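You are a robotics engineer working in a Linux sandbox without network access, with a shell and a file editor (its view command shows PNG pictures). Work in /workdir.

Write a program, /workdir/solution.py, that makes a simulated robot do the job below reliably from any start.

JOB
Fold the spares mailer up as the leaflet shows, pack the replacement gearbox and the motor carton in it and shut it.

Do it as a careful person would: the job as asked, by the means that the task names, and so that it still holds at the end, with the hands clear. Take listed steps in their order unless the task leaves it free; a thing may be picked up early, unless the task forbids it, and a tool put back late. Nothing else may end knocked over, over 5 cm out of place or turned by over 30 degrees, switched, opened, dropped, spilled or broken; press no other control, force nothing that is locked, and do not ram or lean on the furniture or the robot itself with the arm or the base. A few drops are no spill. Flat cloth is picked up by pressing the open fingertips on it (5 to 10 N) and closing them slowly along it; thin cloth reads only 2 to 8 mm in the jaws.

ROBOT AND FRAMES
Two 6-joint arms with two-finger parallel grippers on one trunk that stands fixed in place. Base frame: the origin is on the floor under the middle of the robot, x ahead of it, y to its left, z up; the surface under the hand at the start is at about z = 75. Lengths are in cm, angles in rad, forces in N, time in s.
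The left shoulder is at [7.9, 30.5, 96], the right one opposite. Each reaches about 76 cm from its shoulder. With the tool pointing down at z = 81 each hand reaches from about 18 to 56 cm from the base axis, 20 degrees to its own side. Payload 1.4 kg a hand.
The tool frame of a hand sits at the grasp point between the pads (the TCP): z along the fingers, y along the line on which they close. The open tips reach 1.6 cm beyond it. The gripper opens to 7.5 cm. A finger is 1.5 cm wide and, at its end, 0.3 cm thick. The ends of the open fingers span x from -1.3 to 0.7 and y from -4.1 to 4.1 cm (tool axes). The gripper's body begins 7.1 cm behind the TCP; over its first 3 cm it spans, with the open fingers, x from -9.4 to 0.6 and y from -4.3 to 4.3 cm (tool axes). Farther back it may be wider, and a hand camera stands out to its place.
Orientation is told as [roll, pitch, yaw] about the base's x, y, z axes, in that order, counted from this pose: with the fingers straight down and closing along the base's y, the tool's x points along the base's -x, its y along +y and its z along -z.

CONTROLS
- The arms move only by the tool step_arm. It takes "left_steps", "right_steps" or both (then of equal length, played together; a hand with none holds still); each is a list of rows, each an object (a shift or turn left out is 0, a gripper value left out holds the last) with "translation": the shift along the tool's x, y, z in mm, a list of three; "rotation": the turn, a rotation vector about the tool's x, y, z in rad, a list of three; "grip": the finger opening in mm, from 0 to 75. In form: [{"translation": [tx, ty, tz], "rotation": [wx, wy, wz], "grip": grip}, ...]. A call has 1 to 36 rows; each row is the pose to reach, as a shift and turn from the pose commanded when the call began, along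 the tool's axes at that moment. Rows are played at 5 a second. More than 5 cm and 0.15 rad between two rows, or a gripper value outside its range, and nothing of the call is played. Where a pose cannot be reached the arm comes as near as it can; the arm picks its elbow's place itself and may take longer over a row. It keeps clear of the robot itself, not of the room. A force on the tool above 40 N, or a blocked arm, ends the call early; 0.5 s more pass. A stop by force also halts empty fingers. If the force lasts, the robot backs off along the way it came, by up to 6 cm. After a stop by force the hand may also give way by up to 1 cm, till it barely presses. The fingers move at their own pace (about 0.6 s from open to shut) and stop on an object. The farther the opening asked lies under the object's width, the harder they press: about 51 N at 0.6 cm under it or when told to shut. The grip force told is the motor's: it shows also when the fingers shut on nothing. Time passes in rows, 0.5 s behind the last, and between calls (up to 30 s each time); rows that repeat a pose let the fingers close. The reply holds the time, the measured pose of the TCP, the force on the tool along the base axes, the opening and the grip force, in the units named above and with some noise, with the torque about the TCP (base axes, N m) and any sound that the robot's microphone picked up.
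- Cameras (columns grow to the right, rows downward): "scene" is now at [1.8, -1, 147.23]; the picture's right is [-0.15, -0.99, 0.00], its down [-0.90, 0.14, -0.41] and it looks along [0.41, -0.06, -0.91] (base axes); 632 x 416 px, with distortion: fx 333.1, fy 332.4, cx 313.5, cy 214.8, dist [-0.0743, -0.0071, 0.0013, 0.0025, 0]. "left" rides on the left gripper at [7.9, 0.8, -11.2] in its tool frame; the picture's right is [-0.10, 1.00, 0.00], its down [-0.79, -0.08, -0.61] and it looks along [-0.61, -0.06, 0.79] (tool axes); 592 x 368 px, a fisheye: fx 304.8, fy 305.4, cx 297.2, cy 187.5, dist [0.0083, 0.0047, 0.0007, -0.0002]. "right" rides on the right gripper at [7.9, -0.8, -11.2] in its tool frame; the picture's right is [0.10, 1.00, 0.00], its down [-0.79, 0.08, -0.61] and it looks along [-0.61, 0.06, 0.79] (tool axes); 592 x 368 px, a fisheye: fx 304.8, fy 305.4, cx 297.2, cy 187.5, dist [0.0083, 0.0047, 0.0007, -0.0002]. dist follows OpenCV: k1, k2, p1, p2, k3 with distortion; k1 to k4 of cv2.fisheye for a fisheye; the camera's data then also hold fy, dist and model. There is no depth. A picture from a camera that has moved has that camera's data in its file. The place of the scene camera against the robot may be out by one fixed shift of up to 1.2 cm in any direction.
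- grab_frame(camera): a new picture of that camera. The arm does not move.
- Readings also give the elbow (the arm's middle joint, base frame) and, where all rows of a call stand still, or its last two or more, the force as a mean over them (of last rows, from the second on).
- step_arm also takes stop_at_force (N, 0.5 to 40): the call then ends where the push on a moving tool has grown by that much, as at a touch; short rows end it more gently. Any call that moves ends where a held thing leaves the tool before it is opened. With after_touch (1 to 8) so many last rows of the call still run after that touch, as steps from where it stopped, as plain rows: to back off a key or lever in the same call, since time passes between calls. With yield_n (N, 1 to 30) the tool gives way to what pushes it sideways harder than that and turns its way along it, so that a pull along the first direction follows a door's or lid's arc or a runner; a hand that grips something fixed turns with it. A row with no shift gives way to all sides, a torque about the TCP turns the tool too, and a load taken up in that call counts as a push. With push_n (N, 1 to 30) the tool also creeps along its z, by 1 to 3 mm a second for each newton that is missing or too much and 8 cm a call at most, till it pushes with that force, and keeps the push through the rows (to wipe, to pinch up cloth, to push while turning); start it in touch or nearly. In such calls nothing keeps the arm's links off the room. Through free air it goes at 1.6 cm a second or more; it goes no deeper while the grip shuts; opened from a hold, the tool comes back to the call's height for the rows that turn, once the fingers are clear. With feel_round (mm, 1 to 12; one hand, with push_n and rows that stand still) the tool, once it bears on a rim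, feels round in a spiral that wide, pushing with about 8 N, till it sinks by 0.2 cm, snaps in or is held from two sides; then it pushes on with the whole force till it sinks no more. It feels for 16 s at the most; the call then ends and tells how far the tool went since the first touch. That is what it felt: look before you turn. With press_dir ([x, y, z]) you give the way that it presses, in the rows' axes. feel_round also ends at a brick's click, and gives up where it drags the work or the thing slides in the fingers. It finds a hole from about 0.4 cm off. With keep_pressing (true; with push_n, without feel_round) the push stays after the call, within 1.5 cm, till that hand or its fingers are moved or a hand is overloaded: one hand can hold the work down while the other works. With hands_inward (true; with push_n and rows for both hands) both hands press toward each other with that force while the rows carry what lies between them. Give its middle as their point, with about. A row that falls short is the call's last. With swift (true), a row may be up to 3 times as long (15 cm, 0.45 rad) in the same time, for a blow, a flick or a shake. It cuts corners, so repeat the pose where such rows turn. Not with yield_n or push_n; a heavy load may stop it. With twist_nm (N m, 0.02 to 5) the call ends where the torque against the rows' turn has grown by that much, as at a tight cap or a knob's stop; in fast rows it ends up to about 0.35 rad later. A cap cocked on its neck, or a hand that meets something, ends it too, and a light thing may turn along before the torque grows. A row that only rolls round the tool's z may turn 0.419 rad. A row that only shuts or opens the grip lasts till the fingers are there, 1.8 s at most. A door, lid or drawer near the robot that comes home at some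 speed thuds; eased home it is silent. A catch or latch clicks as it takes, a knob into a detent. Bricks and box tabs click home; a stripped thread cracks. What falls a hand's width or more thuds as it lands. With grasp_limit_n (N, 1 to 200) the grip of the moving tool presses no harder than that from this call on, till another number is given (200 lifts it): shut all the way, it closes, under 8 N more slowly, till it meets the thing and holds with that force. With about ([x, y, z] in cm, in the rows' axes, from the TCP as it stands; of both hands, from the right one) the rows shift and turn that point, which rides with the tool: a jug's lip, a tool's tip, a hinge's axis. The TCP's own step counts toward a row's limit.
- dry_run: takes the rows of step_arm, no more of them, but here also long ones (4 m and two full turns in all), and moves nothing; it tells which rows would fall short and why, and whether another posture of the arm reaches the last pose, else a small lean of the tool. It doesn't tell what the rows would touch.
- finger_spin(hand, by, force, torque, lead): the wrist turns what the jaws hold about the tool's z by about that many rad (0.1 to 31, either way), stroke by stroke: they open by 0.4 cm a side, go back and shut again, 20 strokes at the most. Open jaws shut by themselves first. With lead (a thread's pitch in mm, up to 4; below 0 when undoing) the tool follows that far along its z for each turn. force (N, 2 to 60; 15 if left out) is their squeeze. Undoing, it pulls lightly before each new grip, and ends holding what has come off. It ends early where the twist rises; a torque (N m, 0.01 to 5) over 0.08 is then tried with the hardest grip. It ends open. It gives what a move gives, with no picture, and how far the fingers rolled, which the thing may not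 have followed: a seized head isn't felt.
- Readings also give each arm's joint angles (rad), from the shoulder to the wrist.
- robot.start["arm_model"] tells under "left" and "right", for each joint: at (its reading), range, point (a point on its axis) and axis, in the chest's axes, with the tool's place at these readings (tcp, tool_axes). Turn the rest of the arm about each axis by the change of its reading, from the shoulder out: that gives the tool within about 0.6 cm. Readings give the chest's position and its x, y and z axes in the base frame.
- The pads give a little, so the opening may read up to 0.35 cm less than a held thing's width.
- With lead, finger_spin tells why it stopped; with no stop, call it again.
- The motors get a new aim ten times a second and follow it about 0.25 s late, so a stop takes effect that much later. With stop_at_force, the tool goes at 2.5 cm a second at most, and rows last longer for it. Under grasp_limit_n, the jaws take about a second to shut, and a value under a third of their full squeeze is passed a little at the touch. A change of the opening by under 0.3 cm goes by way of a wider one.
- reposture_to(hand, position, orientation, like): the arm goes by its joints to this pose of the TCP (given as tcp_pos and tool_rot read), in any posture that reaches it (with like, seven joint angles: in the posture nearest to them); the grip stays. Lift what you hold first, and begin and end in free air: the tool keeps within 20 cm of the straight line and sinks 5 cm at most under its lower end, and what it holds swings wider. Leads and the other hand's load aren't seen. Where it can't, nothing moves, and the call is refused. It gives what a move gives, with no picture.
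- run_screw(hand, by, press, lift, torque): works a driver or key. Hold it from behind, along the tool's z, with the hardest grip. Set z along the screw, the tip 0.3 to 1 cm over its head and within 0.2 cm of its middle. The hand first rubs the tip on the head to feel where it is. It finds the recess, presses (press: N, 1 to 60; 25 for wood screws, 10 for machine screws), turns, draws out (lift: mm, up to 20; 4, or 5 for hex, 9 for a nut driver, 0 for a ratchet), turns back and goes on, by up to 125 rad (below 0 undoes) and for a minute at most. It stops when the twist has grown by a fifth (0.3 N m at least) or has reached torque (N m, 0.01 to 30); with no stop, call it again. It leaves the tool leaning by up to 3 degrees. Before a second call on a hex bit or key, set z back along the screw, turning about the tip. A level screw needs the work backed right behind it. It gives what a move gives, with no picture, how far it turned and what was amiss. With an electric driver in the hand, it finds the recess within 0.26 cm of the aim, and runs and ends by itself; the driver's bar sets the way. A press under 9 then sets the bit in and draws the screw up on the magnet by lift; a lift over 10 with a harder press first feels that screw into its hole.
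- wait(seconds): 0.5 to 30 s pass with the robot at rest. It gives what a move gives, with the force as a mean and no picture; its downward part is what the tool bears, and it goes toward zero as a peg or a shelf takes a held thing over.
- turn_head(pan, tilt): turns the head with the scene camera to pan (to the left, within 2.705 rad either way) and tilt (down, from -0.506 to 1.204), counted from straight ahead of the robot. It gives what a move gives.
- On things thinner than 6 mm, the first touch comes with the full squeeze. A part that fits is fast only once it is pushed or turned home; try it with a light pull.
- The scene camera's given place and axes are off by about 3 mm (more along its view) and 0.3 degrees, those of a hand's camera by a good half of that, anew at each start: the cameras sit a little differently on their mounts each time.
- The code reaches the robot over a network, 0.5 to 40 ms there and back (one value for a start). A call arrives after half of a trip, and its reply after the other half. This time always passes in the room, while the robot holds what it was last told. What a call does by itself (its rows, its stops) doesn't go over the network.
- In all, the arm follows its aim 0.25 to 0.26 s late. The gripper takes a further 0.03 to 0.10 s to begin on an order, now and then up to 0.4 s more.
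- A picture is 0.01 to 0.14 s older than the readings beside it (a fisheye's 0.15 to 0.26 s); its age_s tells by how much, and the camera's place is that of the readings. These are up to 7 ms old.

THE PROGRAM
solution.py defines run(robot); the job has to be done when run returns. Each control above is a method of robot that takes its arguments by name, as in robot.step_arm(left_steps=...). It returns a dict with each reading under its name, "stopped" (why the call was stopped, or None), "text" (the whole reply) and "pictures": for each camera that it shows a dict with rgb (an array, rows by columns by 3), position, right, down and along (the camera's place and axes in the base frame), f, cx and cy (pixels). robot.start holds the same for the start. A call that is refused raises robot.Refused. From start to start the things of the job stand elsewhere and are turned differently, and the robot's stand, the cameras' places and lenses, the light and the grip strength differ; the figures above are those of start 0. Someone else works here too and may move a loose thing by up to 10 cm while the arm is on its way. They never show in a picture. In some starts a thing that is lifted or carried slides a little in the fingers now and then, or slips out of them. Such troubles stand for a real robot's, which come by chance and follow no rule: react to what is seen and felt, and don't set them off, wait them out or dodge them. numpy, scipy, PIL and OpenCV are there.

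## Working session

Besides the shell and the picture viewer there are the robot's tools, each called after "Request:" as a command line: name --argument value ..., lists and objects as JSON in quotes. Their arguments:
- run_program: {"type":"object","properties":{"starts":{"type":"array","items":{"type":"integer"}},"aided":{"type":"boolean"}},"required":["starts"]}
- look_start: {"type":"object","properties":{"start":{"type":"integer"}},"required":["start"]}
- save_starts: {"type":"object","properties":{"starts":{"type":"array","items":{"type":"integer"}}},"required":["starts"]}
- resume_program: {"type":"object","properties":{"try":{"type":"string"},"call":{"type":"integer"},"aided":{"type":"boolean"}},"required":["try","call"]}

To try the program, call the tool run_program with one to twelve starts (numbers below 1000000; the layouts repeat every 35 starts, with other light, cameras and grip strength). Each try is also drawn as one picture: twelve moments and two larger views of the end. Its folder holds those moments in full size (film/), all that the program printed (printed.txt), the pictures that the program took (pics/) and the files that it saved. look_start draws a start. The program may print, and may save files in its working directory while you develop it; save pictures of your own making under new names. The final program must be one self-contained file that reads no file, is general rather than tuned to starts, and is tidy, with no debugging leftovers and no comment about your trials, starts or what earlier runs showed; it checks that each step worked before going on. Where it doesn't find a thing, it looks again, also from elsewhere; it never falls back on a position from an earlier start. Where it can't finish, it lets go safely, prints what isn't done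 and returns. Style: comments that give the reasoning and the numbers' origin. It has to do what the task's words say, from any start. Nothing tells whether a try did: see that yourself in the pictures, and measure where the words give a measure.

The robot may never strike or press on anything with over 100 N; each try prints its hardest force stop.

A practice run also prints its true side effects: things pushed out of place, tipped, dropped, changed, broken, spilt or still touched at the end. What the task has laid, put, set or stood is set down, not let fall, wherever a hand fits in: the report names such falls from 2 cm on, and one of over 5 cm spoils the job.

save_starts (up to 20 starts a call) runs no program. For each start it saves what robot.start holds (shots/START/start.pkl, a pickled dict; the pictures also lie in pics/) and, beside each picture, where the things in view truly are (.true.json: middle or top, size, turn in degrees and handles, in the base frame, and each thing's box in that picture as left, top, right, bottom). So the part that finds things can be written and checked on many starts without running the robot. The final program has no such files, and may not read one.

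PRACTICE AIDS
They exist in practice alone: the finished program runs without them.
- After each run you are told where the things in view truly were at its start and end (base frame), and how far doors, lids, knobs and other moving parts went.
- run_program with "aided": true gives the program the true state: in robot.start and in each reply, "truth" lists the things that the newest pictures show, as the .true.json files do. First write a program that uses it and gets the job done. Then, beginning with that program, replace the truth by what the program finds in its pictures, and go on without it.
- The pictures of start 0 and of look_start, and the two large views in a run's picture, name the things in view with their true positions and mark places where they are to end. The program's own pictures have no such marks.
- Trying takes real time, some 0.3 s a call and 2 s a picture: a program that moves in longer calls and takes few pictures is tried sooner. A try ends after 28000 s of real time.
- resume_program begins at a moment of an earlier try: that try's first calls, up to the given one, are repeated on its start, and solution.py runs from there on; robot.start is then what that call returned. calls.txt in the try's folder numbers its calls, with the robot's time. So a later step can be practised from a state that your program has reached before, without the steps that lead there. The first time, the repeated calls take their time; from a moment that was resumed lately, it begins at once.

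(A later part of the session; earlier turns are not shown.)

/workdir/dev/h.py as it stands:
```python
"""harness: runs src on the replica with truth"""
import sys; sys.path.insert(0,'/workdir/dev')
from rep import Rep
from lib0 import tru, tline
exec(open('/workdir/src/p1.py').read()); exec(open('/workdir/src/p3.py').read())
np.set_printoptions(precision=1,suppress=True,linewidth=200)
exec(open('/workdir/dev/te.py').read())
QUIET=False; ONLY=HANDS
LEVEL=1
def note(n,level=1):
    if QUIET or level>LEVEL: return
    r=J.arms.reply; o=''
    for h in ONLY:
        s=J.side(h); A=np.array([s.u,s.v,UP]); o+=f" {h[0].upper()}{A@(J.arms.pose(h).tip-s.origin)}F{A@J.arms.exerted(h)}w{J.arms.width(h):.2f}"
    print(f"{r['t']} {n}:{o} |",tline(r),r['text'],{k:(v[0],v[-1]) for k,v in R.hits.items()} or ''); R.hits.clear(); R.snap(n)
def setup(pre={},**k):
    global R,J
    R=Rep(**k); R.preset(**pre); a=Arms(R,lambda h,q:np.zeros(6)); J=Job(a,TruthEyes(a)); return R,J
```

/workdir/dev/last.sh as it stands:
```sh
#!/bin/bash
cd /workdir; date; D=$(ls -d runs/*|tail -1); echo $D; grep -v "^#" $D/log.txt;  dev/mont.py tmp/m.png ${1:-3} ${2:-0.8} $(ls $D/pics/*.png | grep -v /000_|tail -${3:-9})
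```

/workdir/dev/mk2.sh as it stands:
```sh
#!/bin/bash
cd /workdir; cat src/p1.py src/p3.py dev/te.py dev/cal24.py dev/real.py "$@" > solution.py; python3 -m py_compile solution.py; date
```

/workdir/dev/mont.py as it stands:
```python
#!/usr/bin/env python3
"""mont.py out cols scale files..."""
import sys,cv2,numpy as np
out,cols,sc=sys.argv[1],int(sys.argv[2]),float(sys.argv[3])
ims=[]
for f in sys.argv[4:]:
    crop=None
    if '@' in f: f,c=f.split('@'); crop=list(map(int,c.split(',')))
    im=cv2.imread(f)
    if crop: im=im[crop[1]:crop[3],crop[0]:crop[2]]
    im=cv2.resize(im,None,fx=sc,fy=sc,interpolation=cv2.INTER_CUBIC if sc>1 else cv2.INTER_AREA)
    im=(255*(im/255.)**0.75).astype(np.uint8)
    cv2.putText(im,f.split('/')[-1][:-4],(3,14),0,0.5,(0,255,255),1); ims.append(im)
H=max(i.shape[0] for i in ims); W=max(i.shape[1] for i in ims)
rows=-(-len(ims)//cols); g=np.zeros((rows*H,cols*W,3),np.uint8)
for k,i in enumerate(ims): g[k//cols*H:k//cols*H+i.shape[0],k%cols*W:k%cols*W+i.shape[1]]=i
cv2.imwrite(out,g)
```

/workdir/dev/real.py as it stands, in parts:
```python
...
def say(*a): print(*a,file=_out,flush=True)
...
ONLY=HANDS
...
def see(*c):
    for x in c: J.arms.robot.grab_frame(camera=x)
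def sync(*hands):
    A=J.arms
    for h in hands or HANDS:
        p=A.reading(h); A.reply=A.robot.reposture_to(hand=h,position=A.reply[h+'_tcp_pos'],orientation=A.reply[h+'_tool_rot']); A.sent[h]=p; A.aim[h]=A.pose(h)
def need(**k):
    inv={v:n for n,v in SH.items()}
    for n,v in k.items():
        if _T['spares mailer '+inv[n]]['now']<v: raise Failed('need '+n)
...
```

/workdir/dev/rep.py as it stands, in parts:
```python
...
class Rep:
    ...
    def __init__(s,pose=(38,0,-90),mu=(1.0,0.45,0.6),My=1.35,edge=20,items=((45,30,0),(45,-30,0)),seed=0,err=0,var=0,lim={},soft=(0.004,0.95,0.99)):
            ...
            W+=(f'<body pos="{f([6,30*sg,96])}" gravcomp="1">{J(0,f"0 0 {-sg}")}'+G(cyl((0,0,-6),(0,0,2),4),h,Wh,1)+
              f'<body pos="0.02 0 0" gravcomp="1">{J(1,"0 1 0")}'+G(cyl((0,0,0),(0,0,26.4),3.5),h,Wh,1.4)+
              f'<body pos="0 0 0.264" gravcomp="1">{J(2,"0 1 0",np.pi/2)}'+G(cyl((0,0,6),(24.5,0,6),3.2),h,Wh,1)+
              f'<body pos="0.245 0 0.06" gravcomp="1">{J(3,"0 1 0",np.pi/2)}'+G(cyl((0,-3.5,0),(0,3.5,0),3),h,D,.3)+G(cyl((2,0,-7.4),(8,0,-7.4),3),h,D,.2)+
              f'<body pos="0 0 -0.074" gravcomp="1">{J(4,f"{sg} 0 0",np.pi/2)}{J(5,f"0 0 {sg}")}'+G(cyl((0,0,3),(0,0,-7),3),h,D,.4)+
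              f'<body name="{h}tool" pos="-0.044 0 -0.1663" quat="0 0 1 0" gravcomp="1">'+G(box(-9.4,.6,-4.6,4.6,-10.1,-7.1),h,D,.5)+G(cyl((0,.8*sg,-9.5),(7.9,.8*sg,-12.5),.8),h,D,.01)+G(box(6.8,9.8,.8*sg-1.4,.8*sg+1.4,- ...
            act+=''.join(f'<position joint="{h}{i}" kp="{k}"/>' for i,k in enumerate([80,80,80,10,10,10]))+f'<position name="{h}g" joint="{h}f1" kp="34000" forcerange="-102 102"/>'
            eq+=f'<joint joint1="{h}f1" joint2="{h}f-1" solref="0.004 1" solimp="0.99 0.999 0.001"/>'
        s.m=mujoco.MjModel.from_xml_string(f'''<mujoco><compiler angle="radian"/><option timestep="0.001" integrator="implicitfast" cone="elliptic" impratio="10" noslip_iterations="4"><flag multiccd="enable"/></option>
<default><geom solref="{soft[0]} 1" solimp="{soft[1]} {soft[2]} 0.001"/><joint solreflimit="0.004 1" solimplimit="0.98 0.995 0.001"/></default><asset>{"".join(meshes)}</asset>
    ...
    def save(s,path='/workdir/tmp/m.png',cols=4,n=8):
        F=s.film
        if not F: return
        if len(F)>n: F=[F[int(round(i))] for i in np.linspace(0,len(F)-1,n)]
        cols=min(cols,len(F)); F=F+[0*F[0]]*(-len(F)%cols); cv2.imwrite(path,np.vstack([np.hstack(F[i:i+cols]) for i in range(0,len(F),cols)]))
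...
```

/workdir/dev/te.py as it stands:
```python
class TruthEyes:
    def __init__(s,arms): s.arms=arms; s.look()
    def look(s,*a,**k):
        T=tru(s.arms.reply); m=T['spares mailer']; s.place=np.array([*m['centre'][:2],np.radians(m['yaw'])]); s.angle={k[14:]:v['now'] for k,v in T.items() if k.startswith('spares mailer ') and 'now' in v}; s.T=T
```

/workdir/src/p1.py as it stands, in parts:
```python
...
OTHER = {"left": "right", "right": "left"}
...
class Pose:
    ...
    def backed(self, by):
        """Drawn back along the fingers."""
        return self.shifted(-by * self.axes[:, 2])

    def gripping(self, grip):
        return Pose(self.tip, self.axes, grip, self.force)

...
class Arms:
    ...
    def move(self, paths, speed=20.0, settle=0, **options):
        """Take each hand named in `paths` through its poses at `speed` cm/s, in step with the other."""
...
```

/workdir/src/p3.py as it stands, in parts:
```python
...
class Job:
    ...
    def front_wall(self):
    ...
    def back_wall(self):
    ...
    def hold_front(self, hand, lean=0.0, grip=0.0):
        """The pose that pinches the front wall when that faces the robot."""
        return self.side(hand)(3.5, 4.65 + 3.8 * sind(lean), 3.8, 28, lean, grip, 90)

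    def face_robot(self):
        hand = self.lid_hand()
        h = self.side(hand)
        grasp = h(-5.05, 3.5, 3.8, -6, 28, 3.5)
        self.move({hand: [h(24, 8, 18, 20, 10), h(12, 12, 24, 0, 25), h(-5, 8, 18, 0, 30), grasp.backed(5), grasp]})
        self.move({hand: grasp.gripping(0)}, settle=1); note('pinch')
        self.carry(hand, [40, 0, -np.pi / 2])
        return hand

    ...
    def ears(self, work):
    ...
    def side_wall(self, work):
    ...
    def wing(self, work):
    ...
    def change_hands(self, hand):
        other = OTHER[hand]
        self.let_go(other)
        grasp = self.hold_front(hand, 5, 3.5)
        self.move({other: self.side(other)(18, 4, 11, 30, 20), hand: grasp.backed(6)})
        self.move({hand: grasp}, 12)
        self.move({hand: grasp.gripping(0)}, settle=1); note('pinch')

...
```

```bash
cd /workdir && sed -i 's/impratio="10" noslip_iterations="4"/impratio="100" noslip_iterations="0"/' dev/rep.py && cat > tmp/t2.py <<'E'
exec(open('/workdir/dev/h.py').read())
R,J=setup(pose=(40,0,-90),items=((45,45,0),(45,-45,0)),pre=dict(F=84,B=83,LID=-15)); R.views=[(0,10)]
g=J.hold_front('right',6,3.5); J.move({'right':[g.backed(6),g]}); J.move({'right':g.gripping(0)},settle=1)
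s='left'; ONLY=[s]; J.ears(s); J.eyes.look(); R.film=[]; J.side_wall(s); J.eyes.look(); R.views=[(0,70)]; J.wing(s); R.save(n=16)
E
time python3 tmp/t2.py 2>&1 | cut -c1-200
```

```text
8.1 pin: L[17.  -7.2  1.8]F[-0.2 -0.2  0.8]w0.00 | M[39.94, 0.06, 75.13] -90.4 tilt0 F=90 B=82 LID=-15  
14.4 ear: L[ 6.9 -3.5  2.2]F[-2.4 -1.9 -1.2]w0.00 | M[40.04, -0.15, 75.13] -91.4 tilt0 F=90 B=74 LID=-16 lbe=132  
16.2 out: L[14.7 -0.8  1.9]F[1.7 0.6 1.9]w0.00 | M[39.97, -0.11, 75.13] -90.8 tilt0 F=90 B=82 LID=-16 lbe=80  
22.7 ear: L[6.7 2.5 1.9]F[-4.8  3.1 -2. ]w0.00 | M[39.93, -0.18, 75.13] -90.3 tilt0 F=90 B=82 LID=-16 lfe=140 lbe=79  {'plate left': (16.6, 16.6)}
25.3 out: L[14.8  1.2  1.8]F[1.7 0.8 2.5]w0.00 | M[39.92, -0.17, 75.13] -90.3 tilt0 F=90 B=82 LID=-16 lfe=85 lbe=78  
28.3 tilt: L[24.2  1.5  1.4]F[0.1 0.4 0.6]w0.00 | M[39.99, -0.23, 76.26] -90.6 tilt6 F=90 B=83 LID=-15 lfe=85 lbe=78 ro=5 rt=1  
29.5 under: L[19.   1.6  0.6]F[-0.4 -0.6 -0.7]w0.00 | M[39.97, -0.22, 76.22] -90.5 tilt6 F=90 B=83 LID=-15 lfe=84 lbe=78 ro=5 rt=1  
30.9 down: L[19.1  1.5  0.5]F[-0.2 -0.2 -0.1]w0.00 | M[40.08, 0.09, 75.13] -90.1 tilt0 F=90 B=82 LID=-15 lfe=84 lbe=78 lo=8 lt=4 li=4  
33.3 up: L[8.4 0.6 9.7]F[-1.2 -0.4 -0.9]w0.00 | M[40.17, 0.04, 75.13] -90.7 tilt0 F=90 B=80 LID=-16 lfe=90 lbe=90 lo=91 lt=8 li=8  
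39.5 close: L[8.7 0.3 2.7]F[-0.5  1.   1.8]w0.97 | M[40.08, 0.02, 75.15] -90.2 tilt0 F=90 B=83 LID=-15 lfe=89 lbe=89 lo=90 lt=89 li=90 sound: a click 
40.1 slack: L[8.7 0.3 2.6]F[-0.4  0.1 -0. ]w0.97 | M[40.08, 0.02, 75.13] -90.2 tilt0 F=90 B=83 LID=-15 lfe=89 lbe=88 lo=90 lt=89 li=90  
41.3 open: L[8.6 0.3 2.6]F[-0.3  0.2  0.1]w3.50 | M[40.06, 0.04, 75.13] -90.1 tilt0 F=90 B=83 LID=-16 lfe=88 lbe=88 lo=89 lt=89 li=89  
43.1 off: L[17.   3.1  9.8]F[-0.1 -0.   1.1]w3.50 | M[40.04, 0.05, 75.13] -89.9 tilt0 F=90 B=83 LID=-16 lfe=88 lbe=88 lo=89 lt=89 li=89  
44.7 behind: L[10.8 -9.3  9.4]F[ 0.2 -0.6 -0.1]w0.00 | M[40.02, 0.05, 75.13] -89.9 tilt0 F=90 B=83 LID=-15 lfe=88 lbe=88 lo=89 lt=89 li=89  
45.5 wing: L[11.4 -6.3 10.6]F[-1.1 -0.5  0.1]w0.00 | M[40.0, 0.06, 75.26] -89.7 tilt2 F=91 B=91 LID=-11 lfe=88 lbe=88 lo=89 lt=89 li=89 lw=6  
46.3 wing: L[10.9 -4.3 11.2]F[-1.8 -0.2  0.8]w0.00 | M[39.98, 0.06, 75.27] -89.7 tilt2 F=91 B=91 LID=-11 lfe=88 lbe=88 lo=89 lt=89 li=89 lw=32  
46.9 wing: L[ 9.5 -3.5 11.6]F[-2.9 -0.6  0.8]w0.00 | M[40.07, 0.01, 75.26] -90.2 tilt2 F=91 B=91 LID=-14 lfe=88 lbe=88 lo=89 lt=89 li=89 lw=63  
47.5 wing: L[ 8.  -3.8 11.8]F[-2.4 -0.7  0.4]w0.00 | M[40.18, -0.07, 75.25] -90.9 tilt1 F=91 B=89 LID=-16 lfe=88 lbe=88 lo=89 lt=89 li=89 lw=92  
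48.3 wing: L[ 6.5 -5.  11.8]F[-3.8 -2.1 -1. ]w0.00 | M[40.26, -0.21, 75.13] -91.4 tilt0 F=90 B=86 LID=-16 lfe=88 lbe=88 lo=89 lt=89 li=89 lw=118  
49.1 wing: L[ 5.5 -6.9 11.5]F[-4.  -3.3 -2.8]w0.00 | M[40.27, -0.27, 75.13] -91.4 tilt0 F=90 B=82 LID=-22 lfe=88 lbe=88 lo=89 lt=89 li=89 lw=140  
49.7 wing: L[ 5.3 -8.  11.3]F[-4.4 -3.3 -3.8]w0.00 | M[40.32, -0.32, 75.13] -91.7 tilt0 F=90 B=81 LID=-30 lfe=88 lbe=88 lo=88 lt=89 li=89 lw=140  
52.4 out: L[19.7  2.8 12.1]F[1.5 0.7 1.1]w0.00 | M[40.14, -0.25, 75.13] -90.4 tilt0 F=90 B=81 LID=-15 lfe=88 lbe=88 lo=88 lt=89 li=89 lw=86  
real	0m14.778s
user	0m14.938s
sys	0m0.041s
```

View /workdir/tmp/m.png

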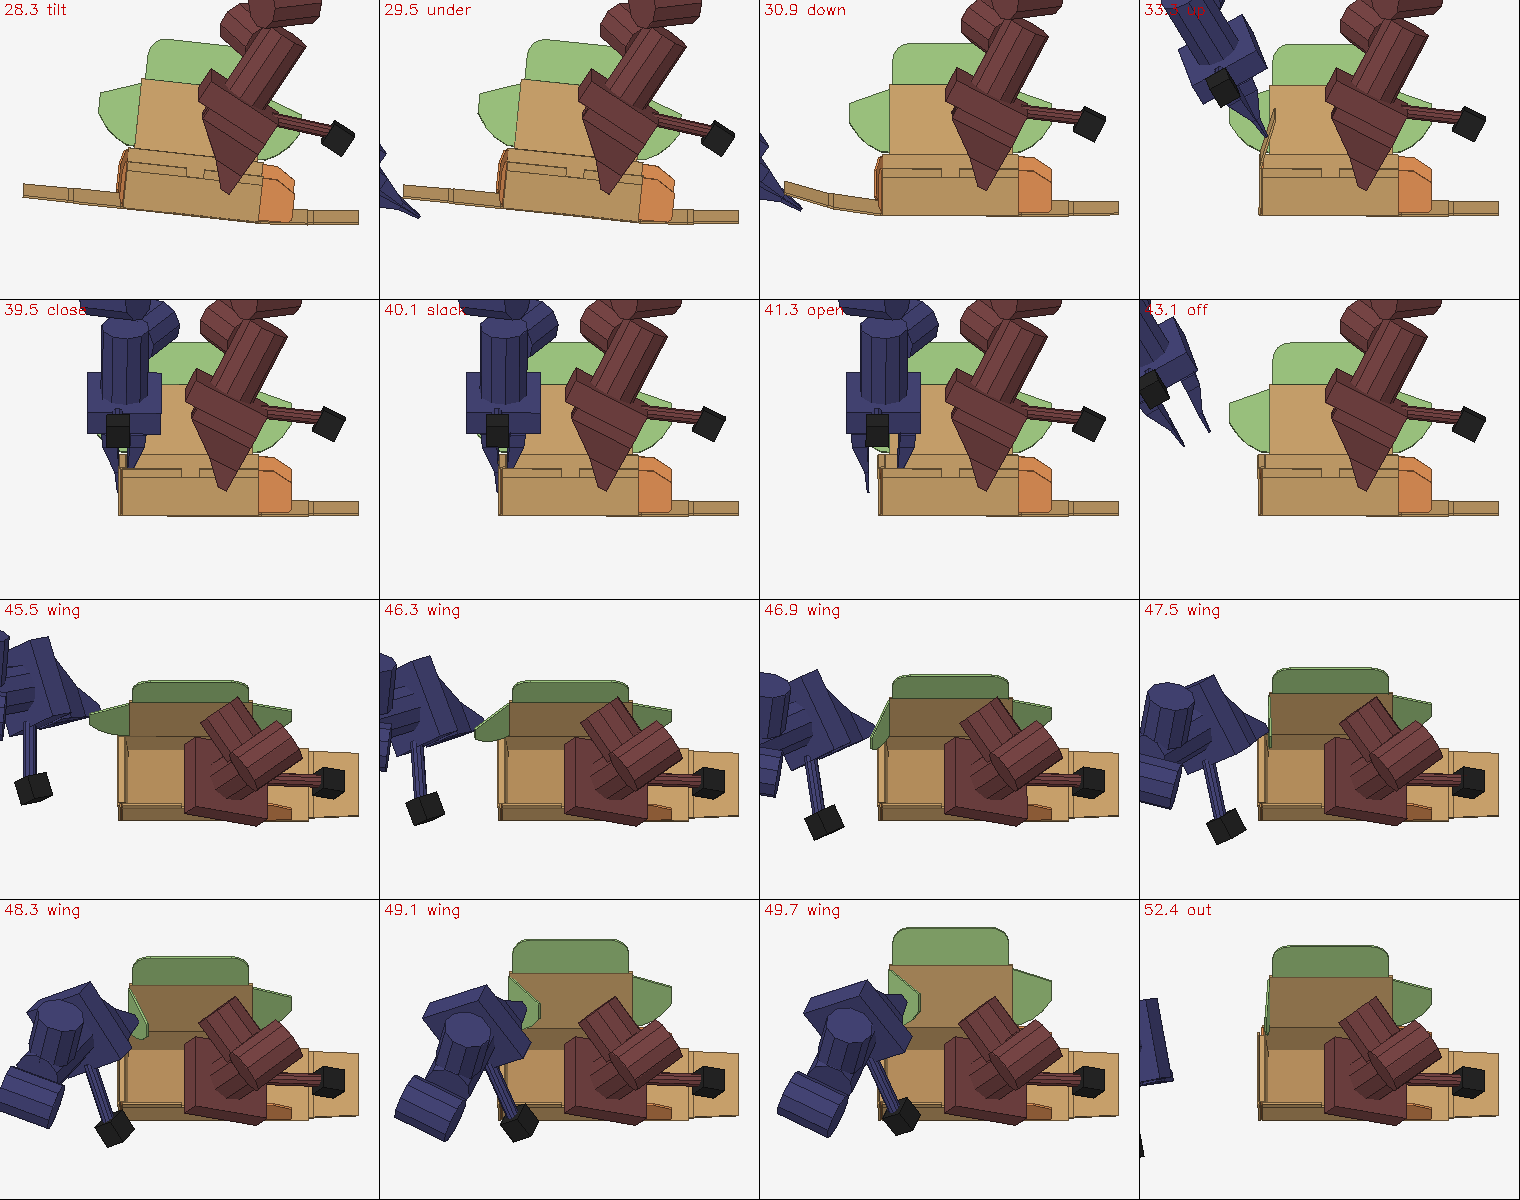

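```bash
cd /workdir && sed -i 's/self.carry(hand, \[40, 0, -np.pi \/ 2\])/self.carry(hand, [41.5, 0, -np.pi \/ 2])/' src/p3.py && cat > dev/e16.py <<'E'
def run(robot):
    global ONLY
    J=setup(robot); look=lambda:(see('scene'),J.eyes.look()); sync()
    try:
        J.front_wall(); look(); need(F=120); J.back_wall(); look(); need(B=70); hold=J.face_robot(); look()
        for s,k in ((OTHER[hold],'l'),(hold,'r')):
            ONLY=[s]; J.ears(s); look(); need(**{k+'fe':50,k+'be':50}); J.side_wall(s); look(); need(**{k+'t':70}); J.wing(s); look()
            if s!=hold: J.change_hands(s); J.eyes.look()
    except Failed as e: say(e); see('scene')
E
dev/mk2.sh dev/e16.py
```

```text
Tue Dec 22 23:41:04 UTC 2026
```

Request:
resume_program --try "024_start24" --call 8 --aided true

```text
start 24: the program ran to its end; ended at 260 s after 131 calls; force stops 0; side effects: spares box front is still touched; picture: runs/039_start24/film.png
truly, at the start (base frame, cm): spares mailer middle [37.6, -1.3, 75.1], turned -107.0 degrees; replacement gearbox middle [55.8, 15.9, 76.0], turned 77.0 degrees; spares mailer inside top [38.0, -1.4, 75.3], turned -107.0 degrees; motor carton middle [53.0, -25.1, 76.0], turned 6.0 degrees; spares mailer right inner wall middle [32.2, -18.7, 75.1], turned to -0.0 degrees (shut 90.0, open 0.0); spares mailer left inner wall middle [43.0, 16.2, 75.1], turned to -0.0 degrees (shut 90.0, open 0.0); clipboard middle [45.5, 71.0, 75.9], turned -84.0 degrees; spares mailer left front ear middle [33.6, 11.0, 75.1], turned to -0.0 degrees (shut 90.0, open 0.0); spares mailer right wall top middle [33.2, -15.7, 75.1], turned to -0.0 degrees (shut 90.0, open 0.0); spares mailer left wall top middle [42.1, 13.1, 75.1], turned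 to -0.0 degrees (shut 90.0, open 0.0); packing box middle [-7.0, 63.0, 79.0], turned 3.0 degrees; spares mailer left outer wall middle [41.1, 10.0, 75.1], turned to -0.0 degrees (shut 90.0, open 0.0); spares mailer right outer wall middle [34.1, -12.6, 75.1], turned to -0.0 degrees (shut 90.0, open 0.0); packing box lid middle [-7.5, 72.0, 89.0], turned to 105.0 degrees (shut 0.0, open 120.0); spares mailer right back ear middle [41.6, -13.5, 75.1], turned to 0.0 degrees (shut 90.0, open 0.0)
truly, at the end (base frame, cm): spares mailer middle [41.1, -0.2, 75.1], turned -89.0 degrees; replacement gearbox middle [57.3, 22.0, 76.0], turned 77.0 degrees; spares mailer inside top [41.5, -0.2, 75.3], turned -89.0 degrees; motor carton middle [53.0, -25.1, 76.0], turned 6.0 degrees; spares mailer front wall middle [36.4, -0.3, 78.1], turned to 89.3 degrees (shut 90.0, open 0.0); spares mailer left inner wall middle [40.9, 7.9, 78.3], turned to 98.8 degrees (shut 90.0, open 0.0); spares mailer left wall top middle [40.9, 8.3, 81.1], turned to 80.4 degrees (shut 90.0, open 0.0); spares mailer left outer wall middle [40.9, 8.6, 78.1], turned to 89.6 degrees (shut 90.0, open 0.0); spares mailer right inner wall middle [41.5, -18.5, 75.3], turned to 0.1 degrees (shut 90.0, open 0.0); spares mailer left back ear middle [45.0, 8.4, 78.5], turned to 89.2 degrees (shut 90.0, open 0.0); spares mailer right wall top middle [41.4, -15.3, 75.2], turned to 1.1 degrees (shut 90.0, open 0.0); spares mailer back wall middle [47.1, -0.1, 77.8], turned to 63.5 degrees (shut 90.0, open 0.0); spares mailer right front ear middle [38.6, -8.7, 78.0], turned to 92.2 degrees (shut 90.0, open 0.0); spares mailer right outer wall middle [41.3, -12.0, 75.2], turned to 0.5 degrees (shut 90.0, open 0.0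); spares mailer left lid wing middle [48.7, 7.8, 85.3], turned to 86.0 degrees (shut 90.0, open 0.0); spares mailer lid middle [50.7, 0.0, 84.3], turned to -4.6 degrees (shut 90.0, open 0.0)
truly, parts that move: spares mailer right inner wall turns from 90 (shut) to 0 (open) degrees: -0 at the start, -0 to 0.1 on the way, 0.1 at the end; spares mailer left inner wall turns from 90 (shut) to 0 (open) degrees: -0 at the start, -0 to 109.5 on the way, 98.8 at the end; spares mailer left front ear turns from 90 (shut) to 0 (open) degrees: -0 at the start, -14 to 141.3 on the way, 89.4 at the end; spares mailer right wall top turns from 90 (shut) to 0 (open) degrees: -0 at the start, -0 to 3.2 on the way, 1.1 at the end; spares mailer left wall top turns from 90 (shut) to 0 (open) degrees: -0 at the start, -0 to 98.3 on the way, 80.4 at the end; spares mailer left outer wall turns from 90 (shut) to 0 (open) degrees: -0 at the start, -0 to 90.4 on the way, 89.6 at the end; spares mailer right outer wall turns from 90 (shut) to 0 (open) degrees: -0 at the start, -0 to 3.1 on the way, 0.5 at the end; packing box lid turns from 0 (shut) to 120 (open) degrees: 105 at the start, 105 to 105 on the way, 105 at the end
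```

```bash
cd /workdir && dev/last.sh | cut -c1-230
```

```text
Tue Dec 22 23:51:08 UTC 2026
runs/039_start24
26.7 butt: L[0.  0.2 0.4]F[ -3.6  -0.2 -15.6]w0.00 R[24.5 -0.  -0.1]F[-6.4 -0.1 -3.5]w0.00 | M[37.4, 1.6, 75.1] -173.0 tilt0 
31.0 lift: L[0.  0.2 0.4]F[ -3.6  -0.2 -15.6]w0.00 R[19.3 -0.2 11.8]F[-4.8  0.4  0.1]w0.00 | M[37.4, 1.6, 75.1] -173.0 tilt0 B=9 LID=38 T=7
33.2 let go: L[0.2 0.2 0.3]F[ -0.7  -0.3 -16.1]w0.00 R[26.3 -0.1  3.2]F[-0.2  0.1 -0.8]w0.00 | M[37.4, 1.6, 75.1] -173.0 tilt0 LID=15
37.3 tilt: L[12.9  2.6  3.1]F[-0.1  0.1 -0.1]w0.00 R[12.1  2.5  0.4]F[-1.  -0.3 -4.7]w0.00 | M[37.3, 1.4, 77.2] -173.0 tilt11 LID=11
38.8 under: L[9.2 2.6 0.6]F[-0.9 -0.1 -0.8]w0.00 R[12.2  2.5  0.4]F[-1.  -0.3 -4.7]w0.00 | M[37.3, 1.4, 77.2] -173.0 tilt11 LID=11
42.0 pin: L[9.5 2.6 0.4]F[-1.6  0.2 -0.2]w0.00 R[2.2 3.  0.1]F[ -1.5  -0.6 -15.3]w0.00 | M[37.4, 1.5, 75.5] -174.0 tilt4 F=8 B=4 LID=12
50.5 140: L[1.6 2.8 2.8]F[ -8.3  -0.7 -10.3]w0.00 R[ 2.4  3.  -0. ]F[ -1.4  -0.5 -14.9]w0.00 | M[37.4, 1.2, 75.1] -174.0 tilt0 F=138 LID=12 lfe=-5 rfe=-5
52.0 hold: L[1.8 2.9 2.5]F[ -3.4   0.1 -13.2]w0.00 R[ 2.4  3.  -0. ]F[ -1.4  -0.5 -14.9]w0.00 | M[37.4, 1.2, 75.1] -174.0 tilt0 F=140 LID=12 lfe=-10 rfe=-10
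55.9 under: L[2.3 2.9 2.3]F[ -3.3   0.2 -12.8]w0.00 R[22.  2.  1.]F[ 0.2 -0.2  0.4]w0.00 | M[37.4, 1.2, 75.1] -174.0 tilt0 F=141 LID=14 lfe=-10 rfe=-10
63.4 108: L[2.3 2.9 2.2]F[ -3.4   0.3 -12.7]w0.00 R[-0.7  1.9 16.3]F[-0.8  0.5 -0.5]w0.00 | M[37.4, 1.2, 75.1] -174.0 tilt0 F=141 B=82 LID=37 T=3 lfe=-10 rfe=-10
67.0 back: L[2.4 2.9 2.2]F[ -3.5   0.3 -12.8]w0.00 R[8.6 2.  2.2]F[ 0.7  0.2 -0.2]w0.00 | M[37.4, 1.2, 75.1] -174.0 tilt0 F=141 B=36 LID=19 lfe=-10 rfe=-10
76.4 140: L[2.4 2.9 2.2]F[ -3.4   0.3 -12.7]w0.00 R[2.1 2.3 2. ]F[-11.6  -1.  -16.1]w0.00 | M[37.4, 1.2, 75.1] -174.0 tilt0 F=142 B=138 LID=-13 lfe=-11 rfe=-11 lbe=-3 rbe=-3
77.5 hold: L[2.2 2.9 2.3]F[ -5.6  -0.2 -11.8]w0.00 R[2.2 2.3 2. ]F[ -7.7  -0.3 -14.6]w0.00 | M[37.4, 1.2, 75.1] -174.0 tilt0 F=143 B=137 LID=-24 lfe=-12 rfe=-12 lbe=-4 rbe=-4
104.2 off: L[18.   4.1  8.8]F[ 1.1 -0.   1.2]w0.00 R[23.9  4.2  7.8]F[1.6 0.5 1.1]w0.00 | M[37.5, 1.3, 75.1] -174.0 tilt0 F=86 B=80 LID=-4 lbe=-4
109.7 pinch: L[17.9  4.2  8.8]F[ 1.4 -0.   1.5]w0.00 R[-5.1  3.6  3.9]F[ 0.1 -0.1 -0.3]w0.26 | M[37.5, 1.1, 75.2] -174.0 tilt0 F=84 B=78 LID=-4
113.1 turned: L[17.9  4.2  8.8]F[ 1.3 -0.   1.4]w0.00 R[4.6 1.6 3.9]F[-0.2 -0.2 -0.9]w0.26 | M[41.3, 0.0, 75.2] -90.0 tilt0 F=84 B=78 LID=-4
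116.3 pin: L[16.9 -7.4  2.2]F[-0.3 -0.  -0.1]w0.00 | M[41.3, 0.0, 75.2] -90.0 tilt0 F=90 B=78 LID=-4
133.6 ear: L[ 6.2 -3.3  2.5]F[-2.2 -1.9 -0.6]w0.00 | M[41.2, -0.2, 75.2] -90.0 tilt0 F=90 B=60 LID=-4 lbe=136
135.6 out: L[14.9 -1.   1.8]F[1.4 1.  2.3]w0.00 | M[41.2, -0.2, 75.2] -90.0 tilt0 F=90 B=66 LID=-4 lbe=81
152.8 ear: L[6.  2.2 2. ]F[-0.8  1.3 -0.8]w0.00 | M[41.2, -0.2, 75.1] -90.0 tilt0 F=90 B=66 LID=-4 lfe=141 lbe=81
155.3 out: L[14.9  1.1  1.8]F[1.8 1.6 2.9]w0.00 | M[41.2, -0.2, 75.2] -90.0 tilt0 F=90 B=66 LID=-4 lfe=84 lbe=81
158.6 tilt: L[24.1  1.6  1.4]F[0.9 1.2 1. ]w0.00 | M[41.2, -0.3, 76.5] -90.0 tilt6 F=90 B=66 LID=-4 lfe=84 lbe=81 ro=3 rt=3
160.0 under: L[19.   1.7  0.4]F[1.1 0.3 0.5]w0.00 | M[41.2, -0.3, 76.5] -90.0 tilt6 F=90 B=66 LID=-4 lfe=84 lbe=81 ro=3 rt=3
161.5 down: L[19.   1.7  0.4]F[1.1 0.3 0.5]w0.00 | M[41.2, -0.4, 75.2] -90.0 tilt0 F=90 B=66 LID=-4 lfe=84 lbe=81 lo=8 lt=4 li=4
164.0 up: L[8.3 0.5 9.8]F[-0.9 -0.  -0.8]w0.00 | M[41.2, -0.4, 75.1] -90.0 tilt0 F=90 B=66 LID=-4 lfe=90 lbe=90 lo=90 lt=6 li=6
   ! 173.2 ['stopped in row 7 (left hand): the held thing left the tool; the commanded pose is now the measured one']
174.6 close: L[8.1 0.3 3.3]F[0.6 0.6 1.1]w0.93 | M[41.2, -0.4, 75.2] -90.0 tilt0 F=90 B=66 LID=-4 lfe=89 lbe=89 lo=90 lt=71 li=109
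176.3 down: L[8.3 0.3 3.1]F[-0.  -0.2 -7. ]w0.93 | M[41.2, -0.4, 75.1] -90.0 tilt0 F=90 B=66 LID=-4 lfe=89 lbe=89 lo=90 lt=78 li=103
   ! 178.1 ['heard: click']
178.1 down: L[8.3 0.5 2.7]F[  0.3   0.4 -11.2]w0.93 | M[41.2, -0.4, 75.1] -90.0 tilt0 F=90 B=66 LID=-4 lfe=89 lbe=89 lo=90 lt=80 li=100
179.4 slack: L[8.2 0.4 2.9]F[ 0.1  0.2 -0.6]w0.93 | M[41.2, -0.4, 75.1] -90.0 tilt0 F=90 B=66 LID=-4 lfe=89 lbe=89 lo=90 lt=80 li=100
180.7 open: L[8.5 0.7 2.8]F[0.1 0.3 1.4]w3.54 | M[41.2, -0.4, 75.1] -90.0 tilt0 F=90 B=66 LID=-4 lfe=89 lbe=89 lo=90 lt=80 li=99
182.7 off: L[16.9  3.   9.9]F[0.8 0.4 1.3]w3.54 | M[41.2, -0.4, 75.1] -90.0 tilt0 F=90 B=66 LID=-4 lfe=89 lbe=89 lo=90 lt=80 li=99
184.4 behind: L[ 11.6 -10.2   9. ]F[-2.  -0.  -0.9]w0.00 | M[41.2, -0.5, 75.2] -91.0 tilt0 F=90 B=67 LID=-3 lfe=89 lbe=89 lo=90 lt=80 li=99 lw=4
185.5 wing: L[11.2 -6.4 10.2]F[-1.7  0.4  0.4]w0.00 | M[41.2, -0.5, 75.2] -91.0 tilt1 F=91 B=74 LID=-3 lfe=89 lbe=89 lo=90 lt=80 li=99 lw=28
186.2 wing: L[10.6 -4.9 11.7]F[-1.4  1.1  0.9]w0.00 | M[41.2, -0.5, 75.3] -91.0 tilt1 F=91 B=74 LID=-3 lfe=89 lbe=89 lo=90 lt=80 li=99 lw=50
186.9 wing: L[ 9.  -3.8 12.5]F[-2.1  0.2 -0.1]w0.00 | M[41.2, -0.5, 75.3] -91.0 tilt1 F=91 B=74 LID=2 lfe=89 lbe=89 lo=90 lt=80 li=99 lw=78
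187.9 wing: L[ 7.5 -4.  12. ]F[-0.9  0.   0.1]w0.00 | M[41.2, -0.5, 75.2] -91.0 tilt1 F=91 B=74 lfe=89 lbe=89 lo=90 lt=80 li=99 lw=98
188.8 wing: L[ 6.1 -5.1 11.8]F[-2.7 -2.9 -2. ]w0.00 | M[41.2, -0.5, 75.1] -91.0 tilt0 F=90 B=74 LID=-5 lfe=89 lbe=89 lo=90 lt=80 li=99 lw=119
189.8 wing: L[ 5.1 -7.  11.3]F[-4.2 -5.  -3.8]w0.00 | M[41.2, -0.5, 75.1] -91.0 tilt0 F=90 B=66 LID=-6 lfe=89 lbe=89 lo=90 lt=80 li=99 lw=136
190.5 wing: L[ 4.8 -7.8 10.8]F[-2.9 -3.4 -3.2]w0.00 | M[41.2, -0.5, 75.1] -91.0 tilt0 F=90 B=64 LID=-6 lfe=89 lbe=89 lo=90 lt=80 li=99 lw=145
205.4 out: L[19.9  3.1 12. ]F[0.6 0.5 0.5]w0.00 | M[41.2, -0.5, 75.1] -91.0 tilt0 F=90 B=63 LID=-5 lfe=89 lbe=89 lo=90 lt=80 li=99 lw=145
214.3 pinch: L[3.7 5.  3.9]F[-0.5 -0.4 -1. ]w0.26 | M[41.2, -0.3, 75.3] -89.0 tilt2 F=88 B=63 LID=-5 lfe=89 lbe=89 lo=90 lt=80 li=99 lw=86
217.3 pin: R[16.9 -7.2  1.8]F[0.  0.  1.2]w0.00 | M[41.1, -0.3, 75.1] -89.0 tilt0 F=89 B=63 LID=-5 lfe=89 lbe=89 lo=90 lt=80 li=99 lw=86
234.8 ear: R[ 5.5 -3.   2.7]F[-0.4 -0.2 -0.2]w0.00 | M[41.1, -0.3, 75.1] -89.0 tilt0 F=89 B=64 LID=-5 lfe=89 lbe=89 rbe=2 lo=90 lt=80 li=99 lw=86
236.9 out: R[15.  -0.7  1.7]F[ 0.6 -0.   1. ]w0.00 | M[41.1, -0.3, 75.1] -89.0 tilt0 F=89 B=64 LID=-5 lfe=89 lbe=89 rbe=2 lo=90 lt=80 li=99 lw=86
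255.3 ear: R[6.7 3.3 1.6]F[-1.   2.6  1.2]w0.00 | M[41.1, -0.2, 75.1] -89.0 tilt0 F=89 B=64 LID=-5 lfe=89 rfe=155 lbe=89 rbe=2 lo=90 lt=80 li=99 lw=86
258.1 out: R[15.1  1.4  1.6]F[0.2 0.3 1.2]w0.00 | M[41.1, -0.2, 75.1] -89.0 tilt0 F=89 B=64 LID=-5 lfe=89 rfe=92 lbe=89 rbe=2 lo=90 lt=80 li=99 lw=86
need rbe
```

```bash
cd /workdir && grep crank runs/039*/log.txt | awk '{$1="";print}' | sed -e 's/: L.*tilt[0-9]*//' -e 's/: R.*tilt[0-9]*//' | cut -c1-70 | head -42 | paste - -
```

```text
 crank 4 4.8 -0.1 F=8 B=4 LID=12	 crank 8 5.1 4.1 F=11 B=3 LID=12
 crank 19 5.1 5.5 F=15 B=4 LID=12	 crank 37 5.0 5.2 F=33 B=3 LID=12
 crank 62 4.7 4.1 F=59 LID=12	 crank 71 4.2 5.0 F=68 LID=12
 crank 86 4.2 5.9 F=83 LID=12	 crank 102 4.3 6.9 F=101 LID=12
 crank 121 4.3 7.6 F=122 LID=12	 crank 137 4.2 13.2 F=138 LID=12 lfe=-5 rfe=-5
 crank 3 17.4 0.4 F=141 LID=14 lfe=-10 rfe=-10	 crank 17 17.2 0.9 F=141 B=5 LID=22 lfe=-10 rfe=-10
 crank 31 17.0 1.1 F=141 B=10 LID=31 T=3 lfe=-10 rfe=-10	 crank 45 16.8 1.0 F=142 B=19 LID=38 T=3 lfe=-10 rfe=-10
 crank 60 17.0 1.7 F=141 B=33 LID=39 T=3 lfe=-10 rfe=-10	 crank 75 16.9 -0.0 F=141 B=48 LID=40 T=3 lfe=-10 rfe=-10
 crank 89 16.8 1.1 F=141 B=60 LID=40 T=3 lfe=-10 rfe=-10	 crank 103 17.1 1.5 F=141 B=77 LID=38 T=3 lfe=-10 rfe=-10
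 crank 108 17.1 0.9 F=141 B=82 LID=37 T=3 lfe=-10 rfe=-10	 crank 29 4.5 -0.5 F=141 B=36 LID=19 lfe=-10 rfe=-10
 crank 42 4.3 0.2 F=141 B=42 LID=19 lfe=-10 rfe=-10	 crank 53 4.1 0.7 F=141 B=53 LID=19 lfe=-10 rfe=-10
 crank 63 4.0 2.3 F=141 B=62 LID=19 lfe=-10 rfe=-10	 crank 75 3.8 3.1 F=141 B=74 LID=19 lfe=-10 rfe=-10
 crank 85 3.3 3.9 F=142 B=83 LID=19 lfe=-10 rfe=-10	 crank 101 3.3 5.8 F=142 B=99 LID=19 lfe=-10 rfe=-10
 crank 120 3.3 6.0 F=142 B=118 LID=16 lfe=-10 rfe=-10	 crank 133 3.3 10.6 F=142 B=132 LID=-4 lfe=-10 rfe=-10
 crank 139 3.2 16.2 F=142 B=136 LID=-10 lfe=-10 rfe=-10	 crank 142 3.2 19.8 F=142 B=138 LID=-13 lfe=-11 rfe=-11 lbe=-3 rbe=-3
 crank -5 3.4 1.7 F=90 B=83 LID=-4 lbe=17	 crank 30 3.0 1.3 F=90 B=87 LID=-4 lbe=42
 crank 58 2.9 0.9 F=90 B=87 LID=-4 lbe=67	 crank 86 2.8 0.7 F=90 B=85 LID=-4 lbe=91
 crank 112 2.9 0.5 F=90 B=78 LID=-4 lbe=113	 crank 129 2.7 3.1 F=90 B=72 LID=-4 lbe=128
 crank 148 2.6 2.8 F=90 B=60 LID=-4 lbe=136	 crank 1 3.1 4.7 F=90 B=66 LID=-4 lfe=13 lbe=81
 crank 63 4.1 2.0 F=90 B=66 LID=-4 lfe=65 lbe=81	 crank 101 3.9 1.4 F=90 B=66 LID=-4 lfe=106 lbe=81
 crank 130 3.8 1.5 F=90 B=66 LID=-4 lfe=135 lbe=81	 crank 134 3.6 1.7 F=90 B=66 LID=-4 lfe=141 lbe=81
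```

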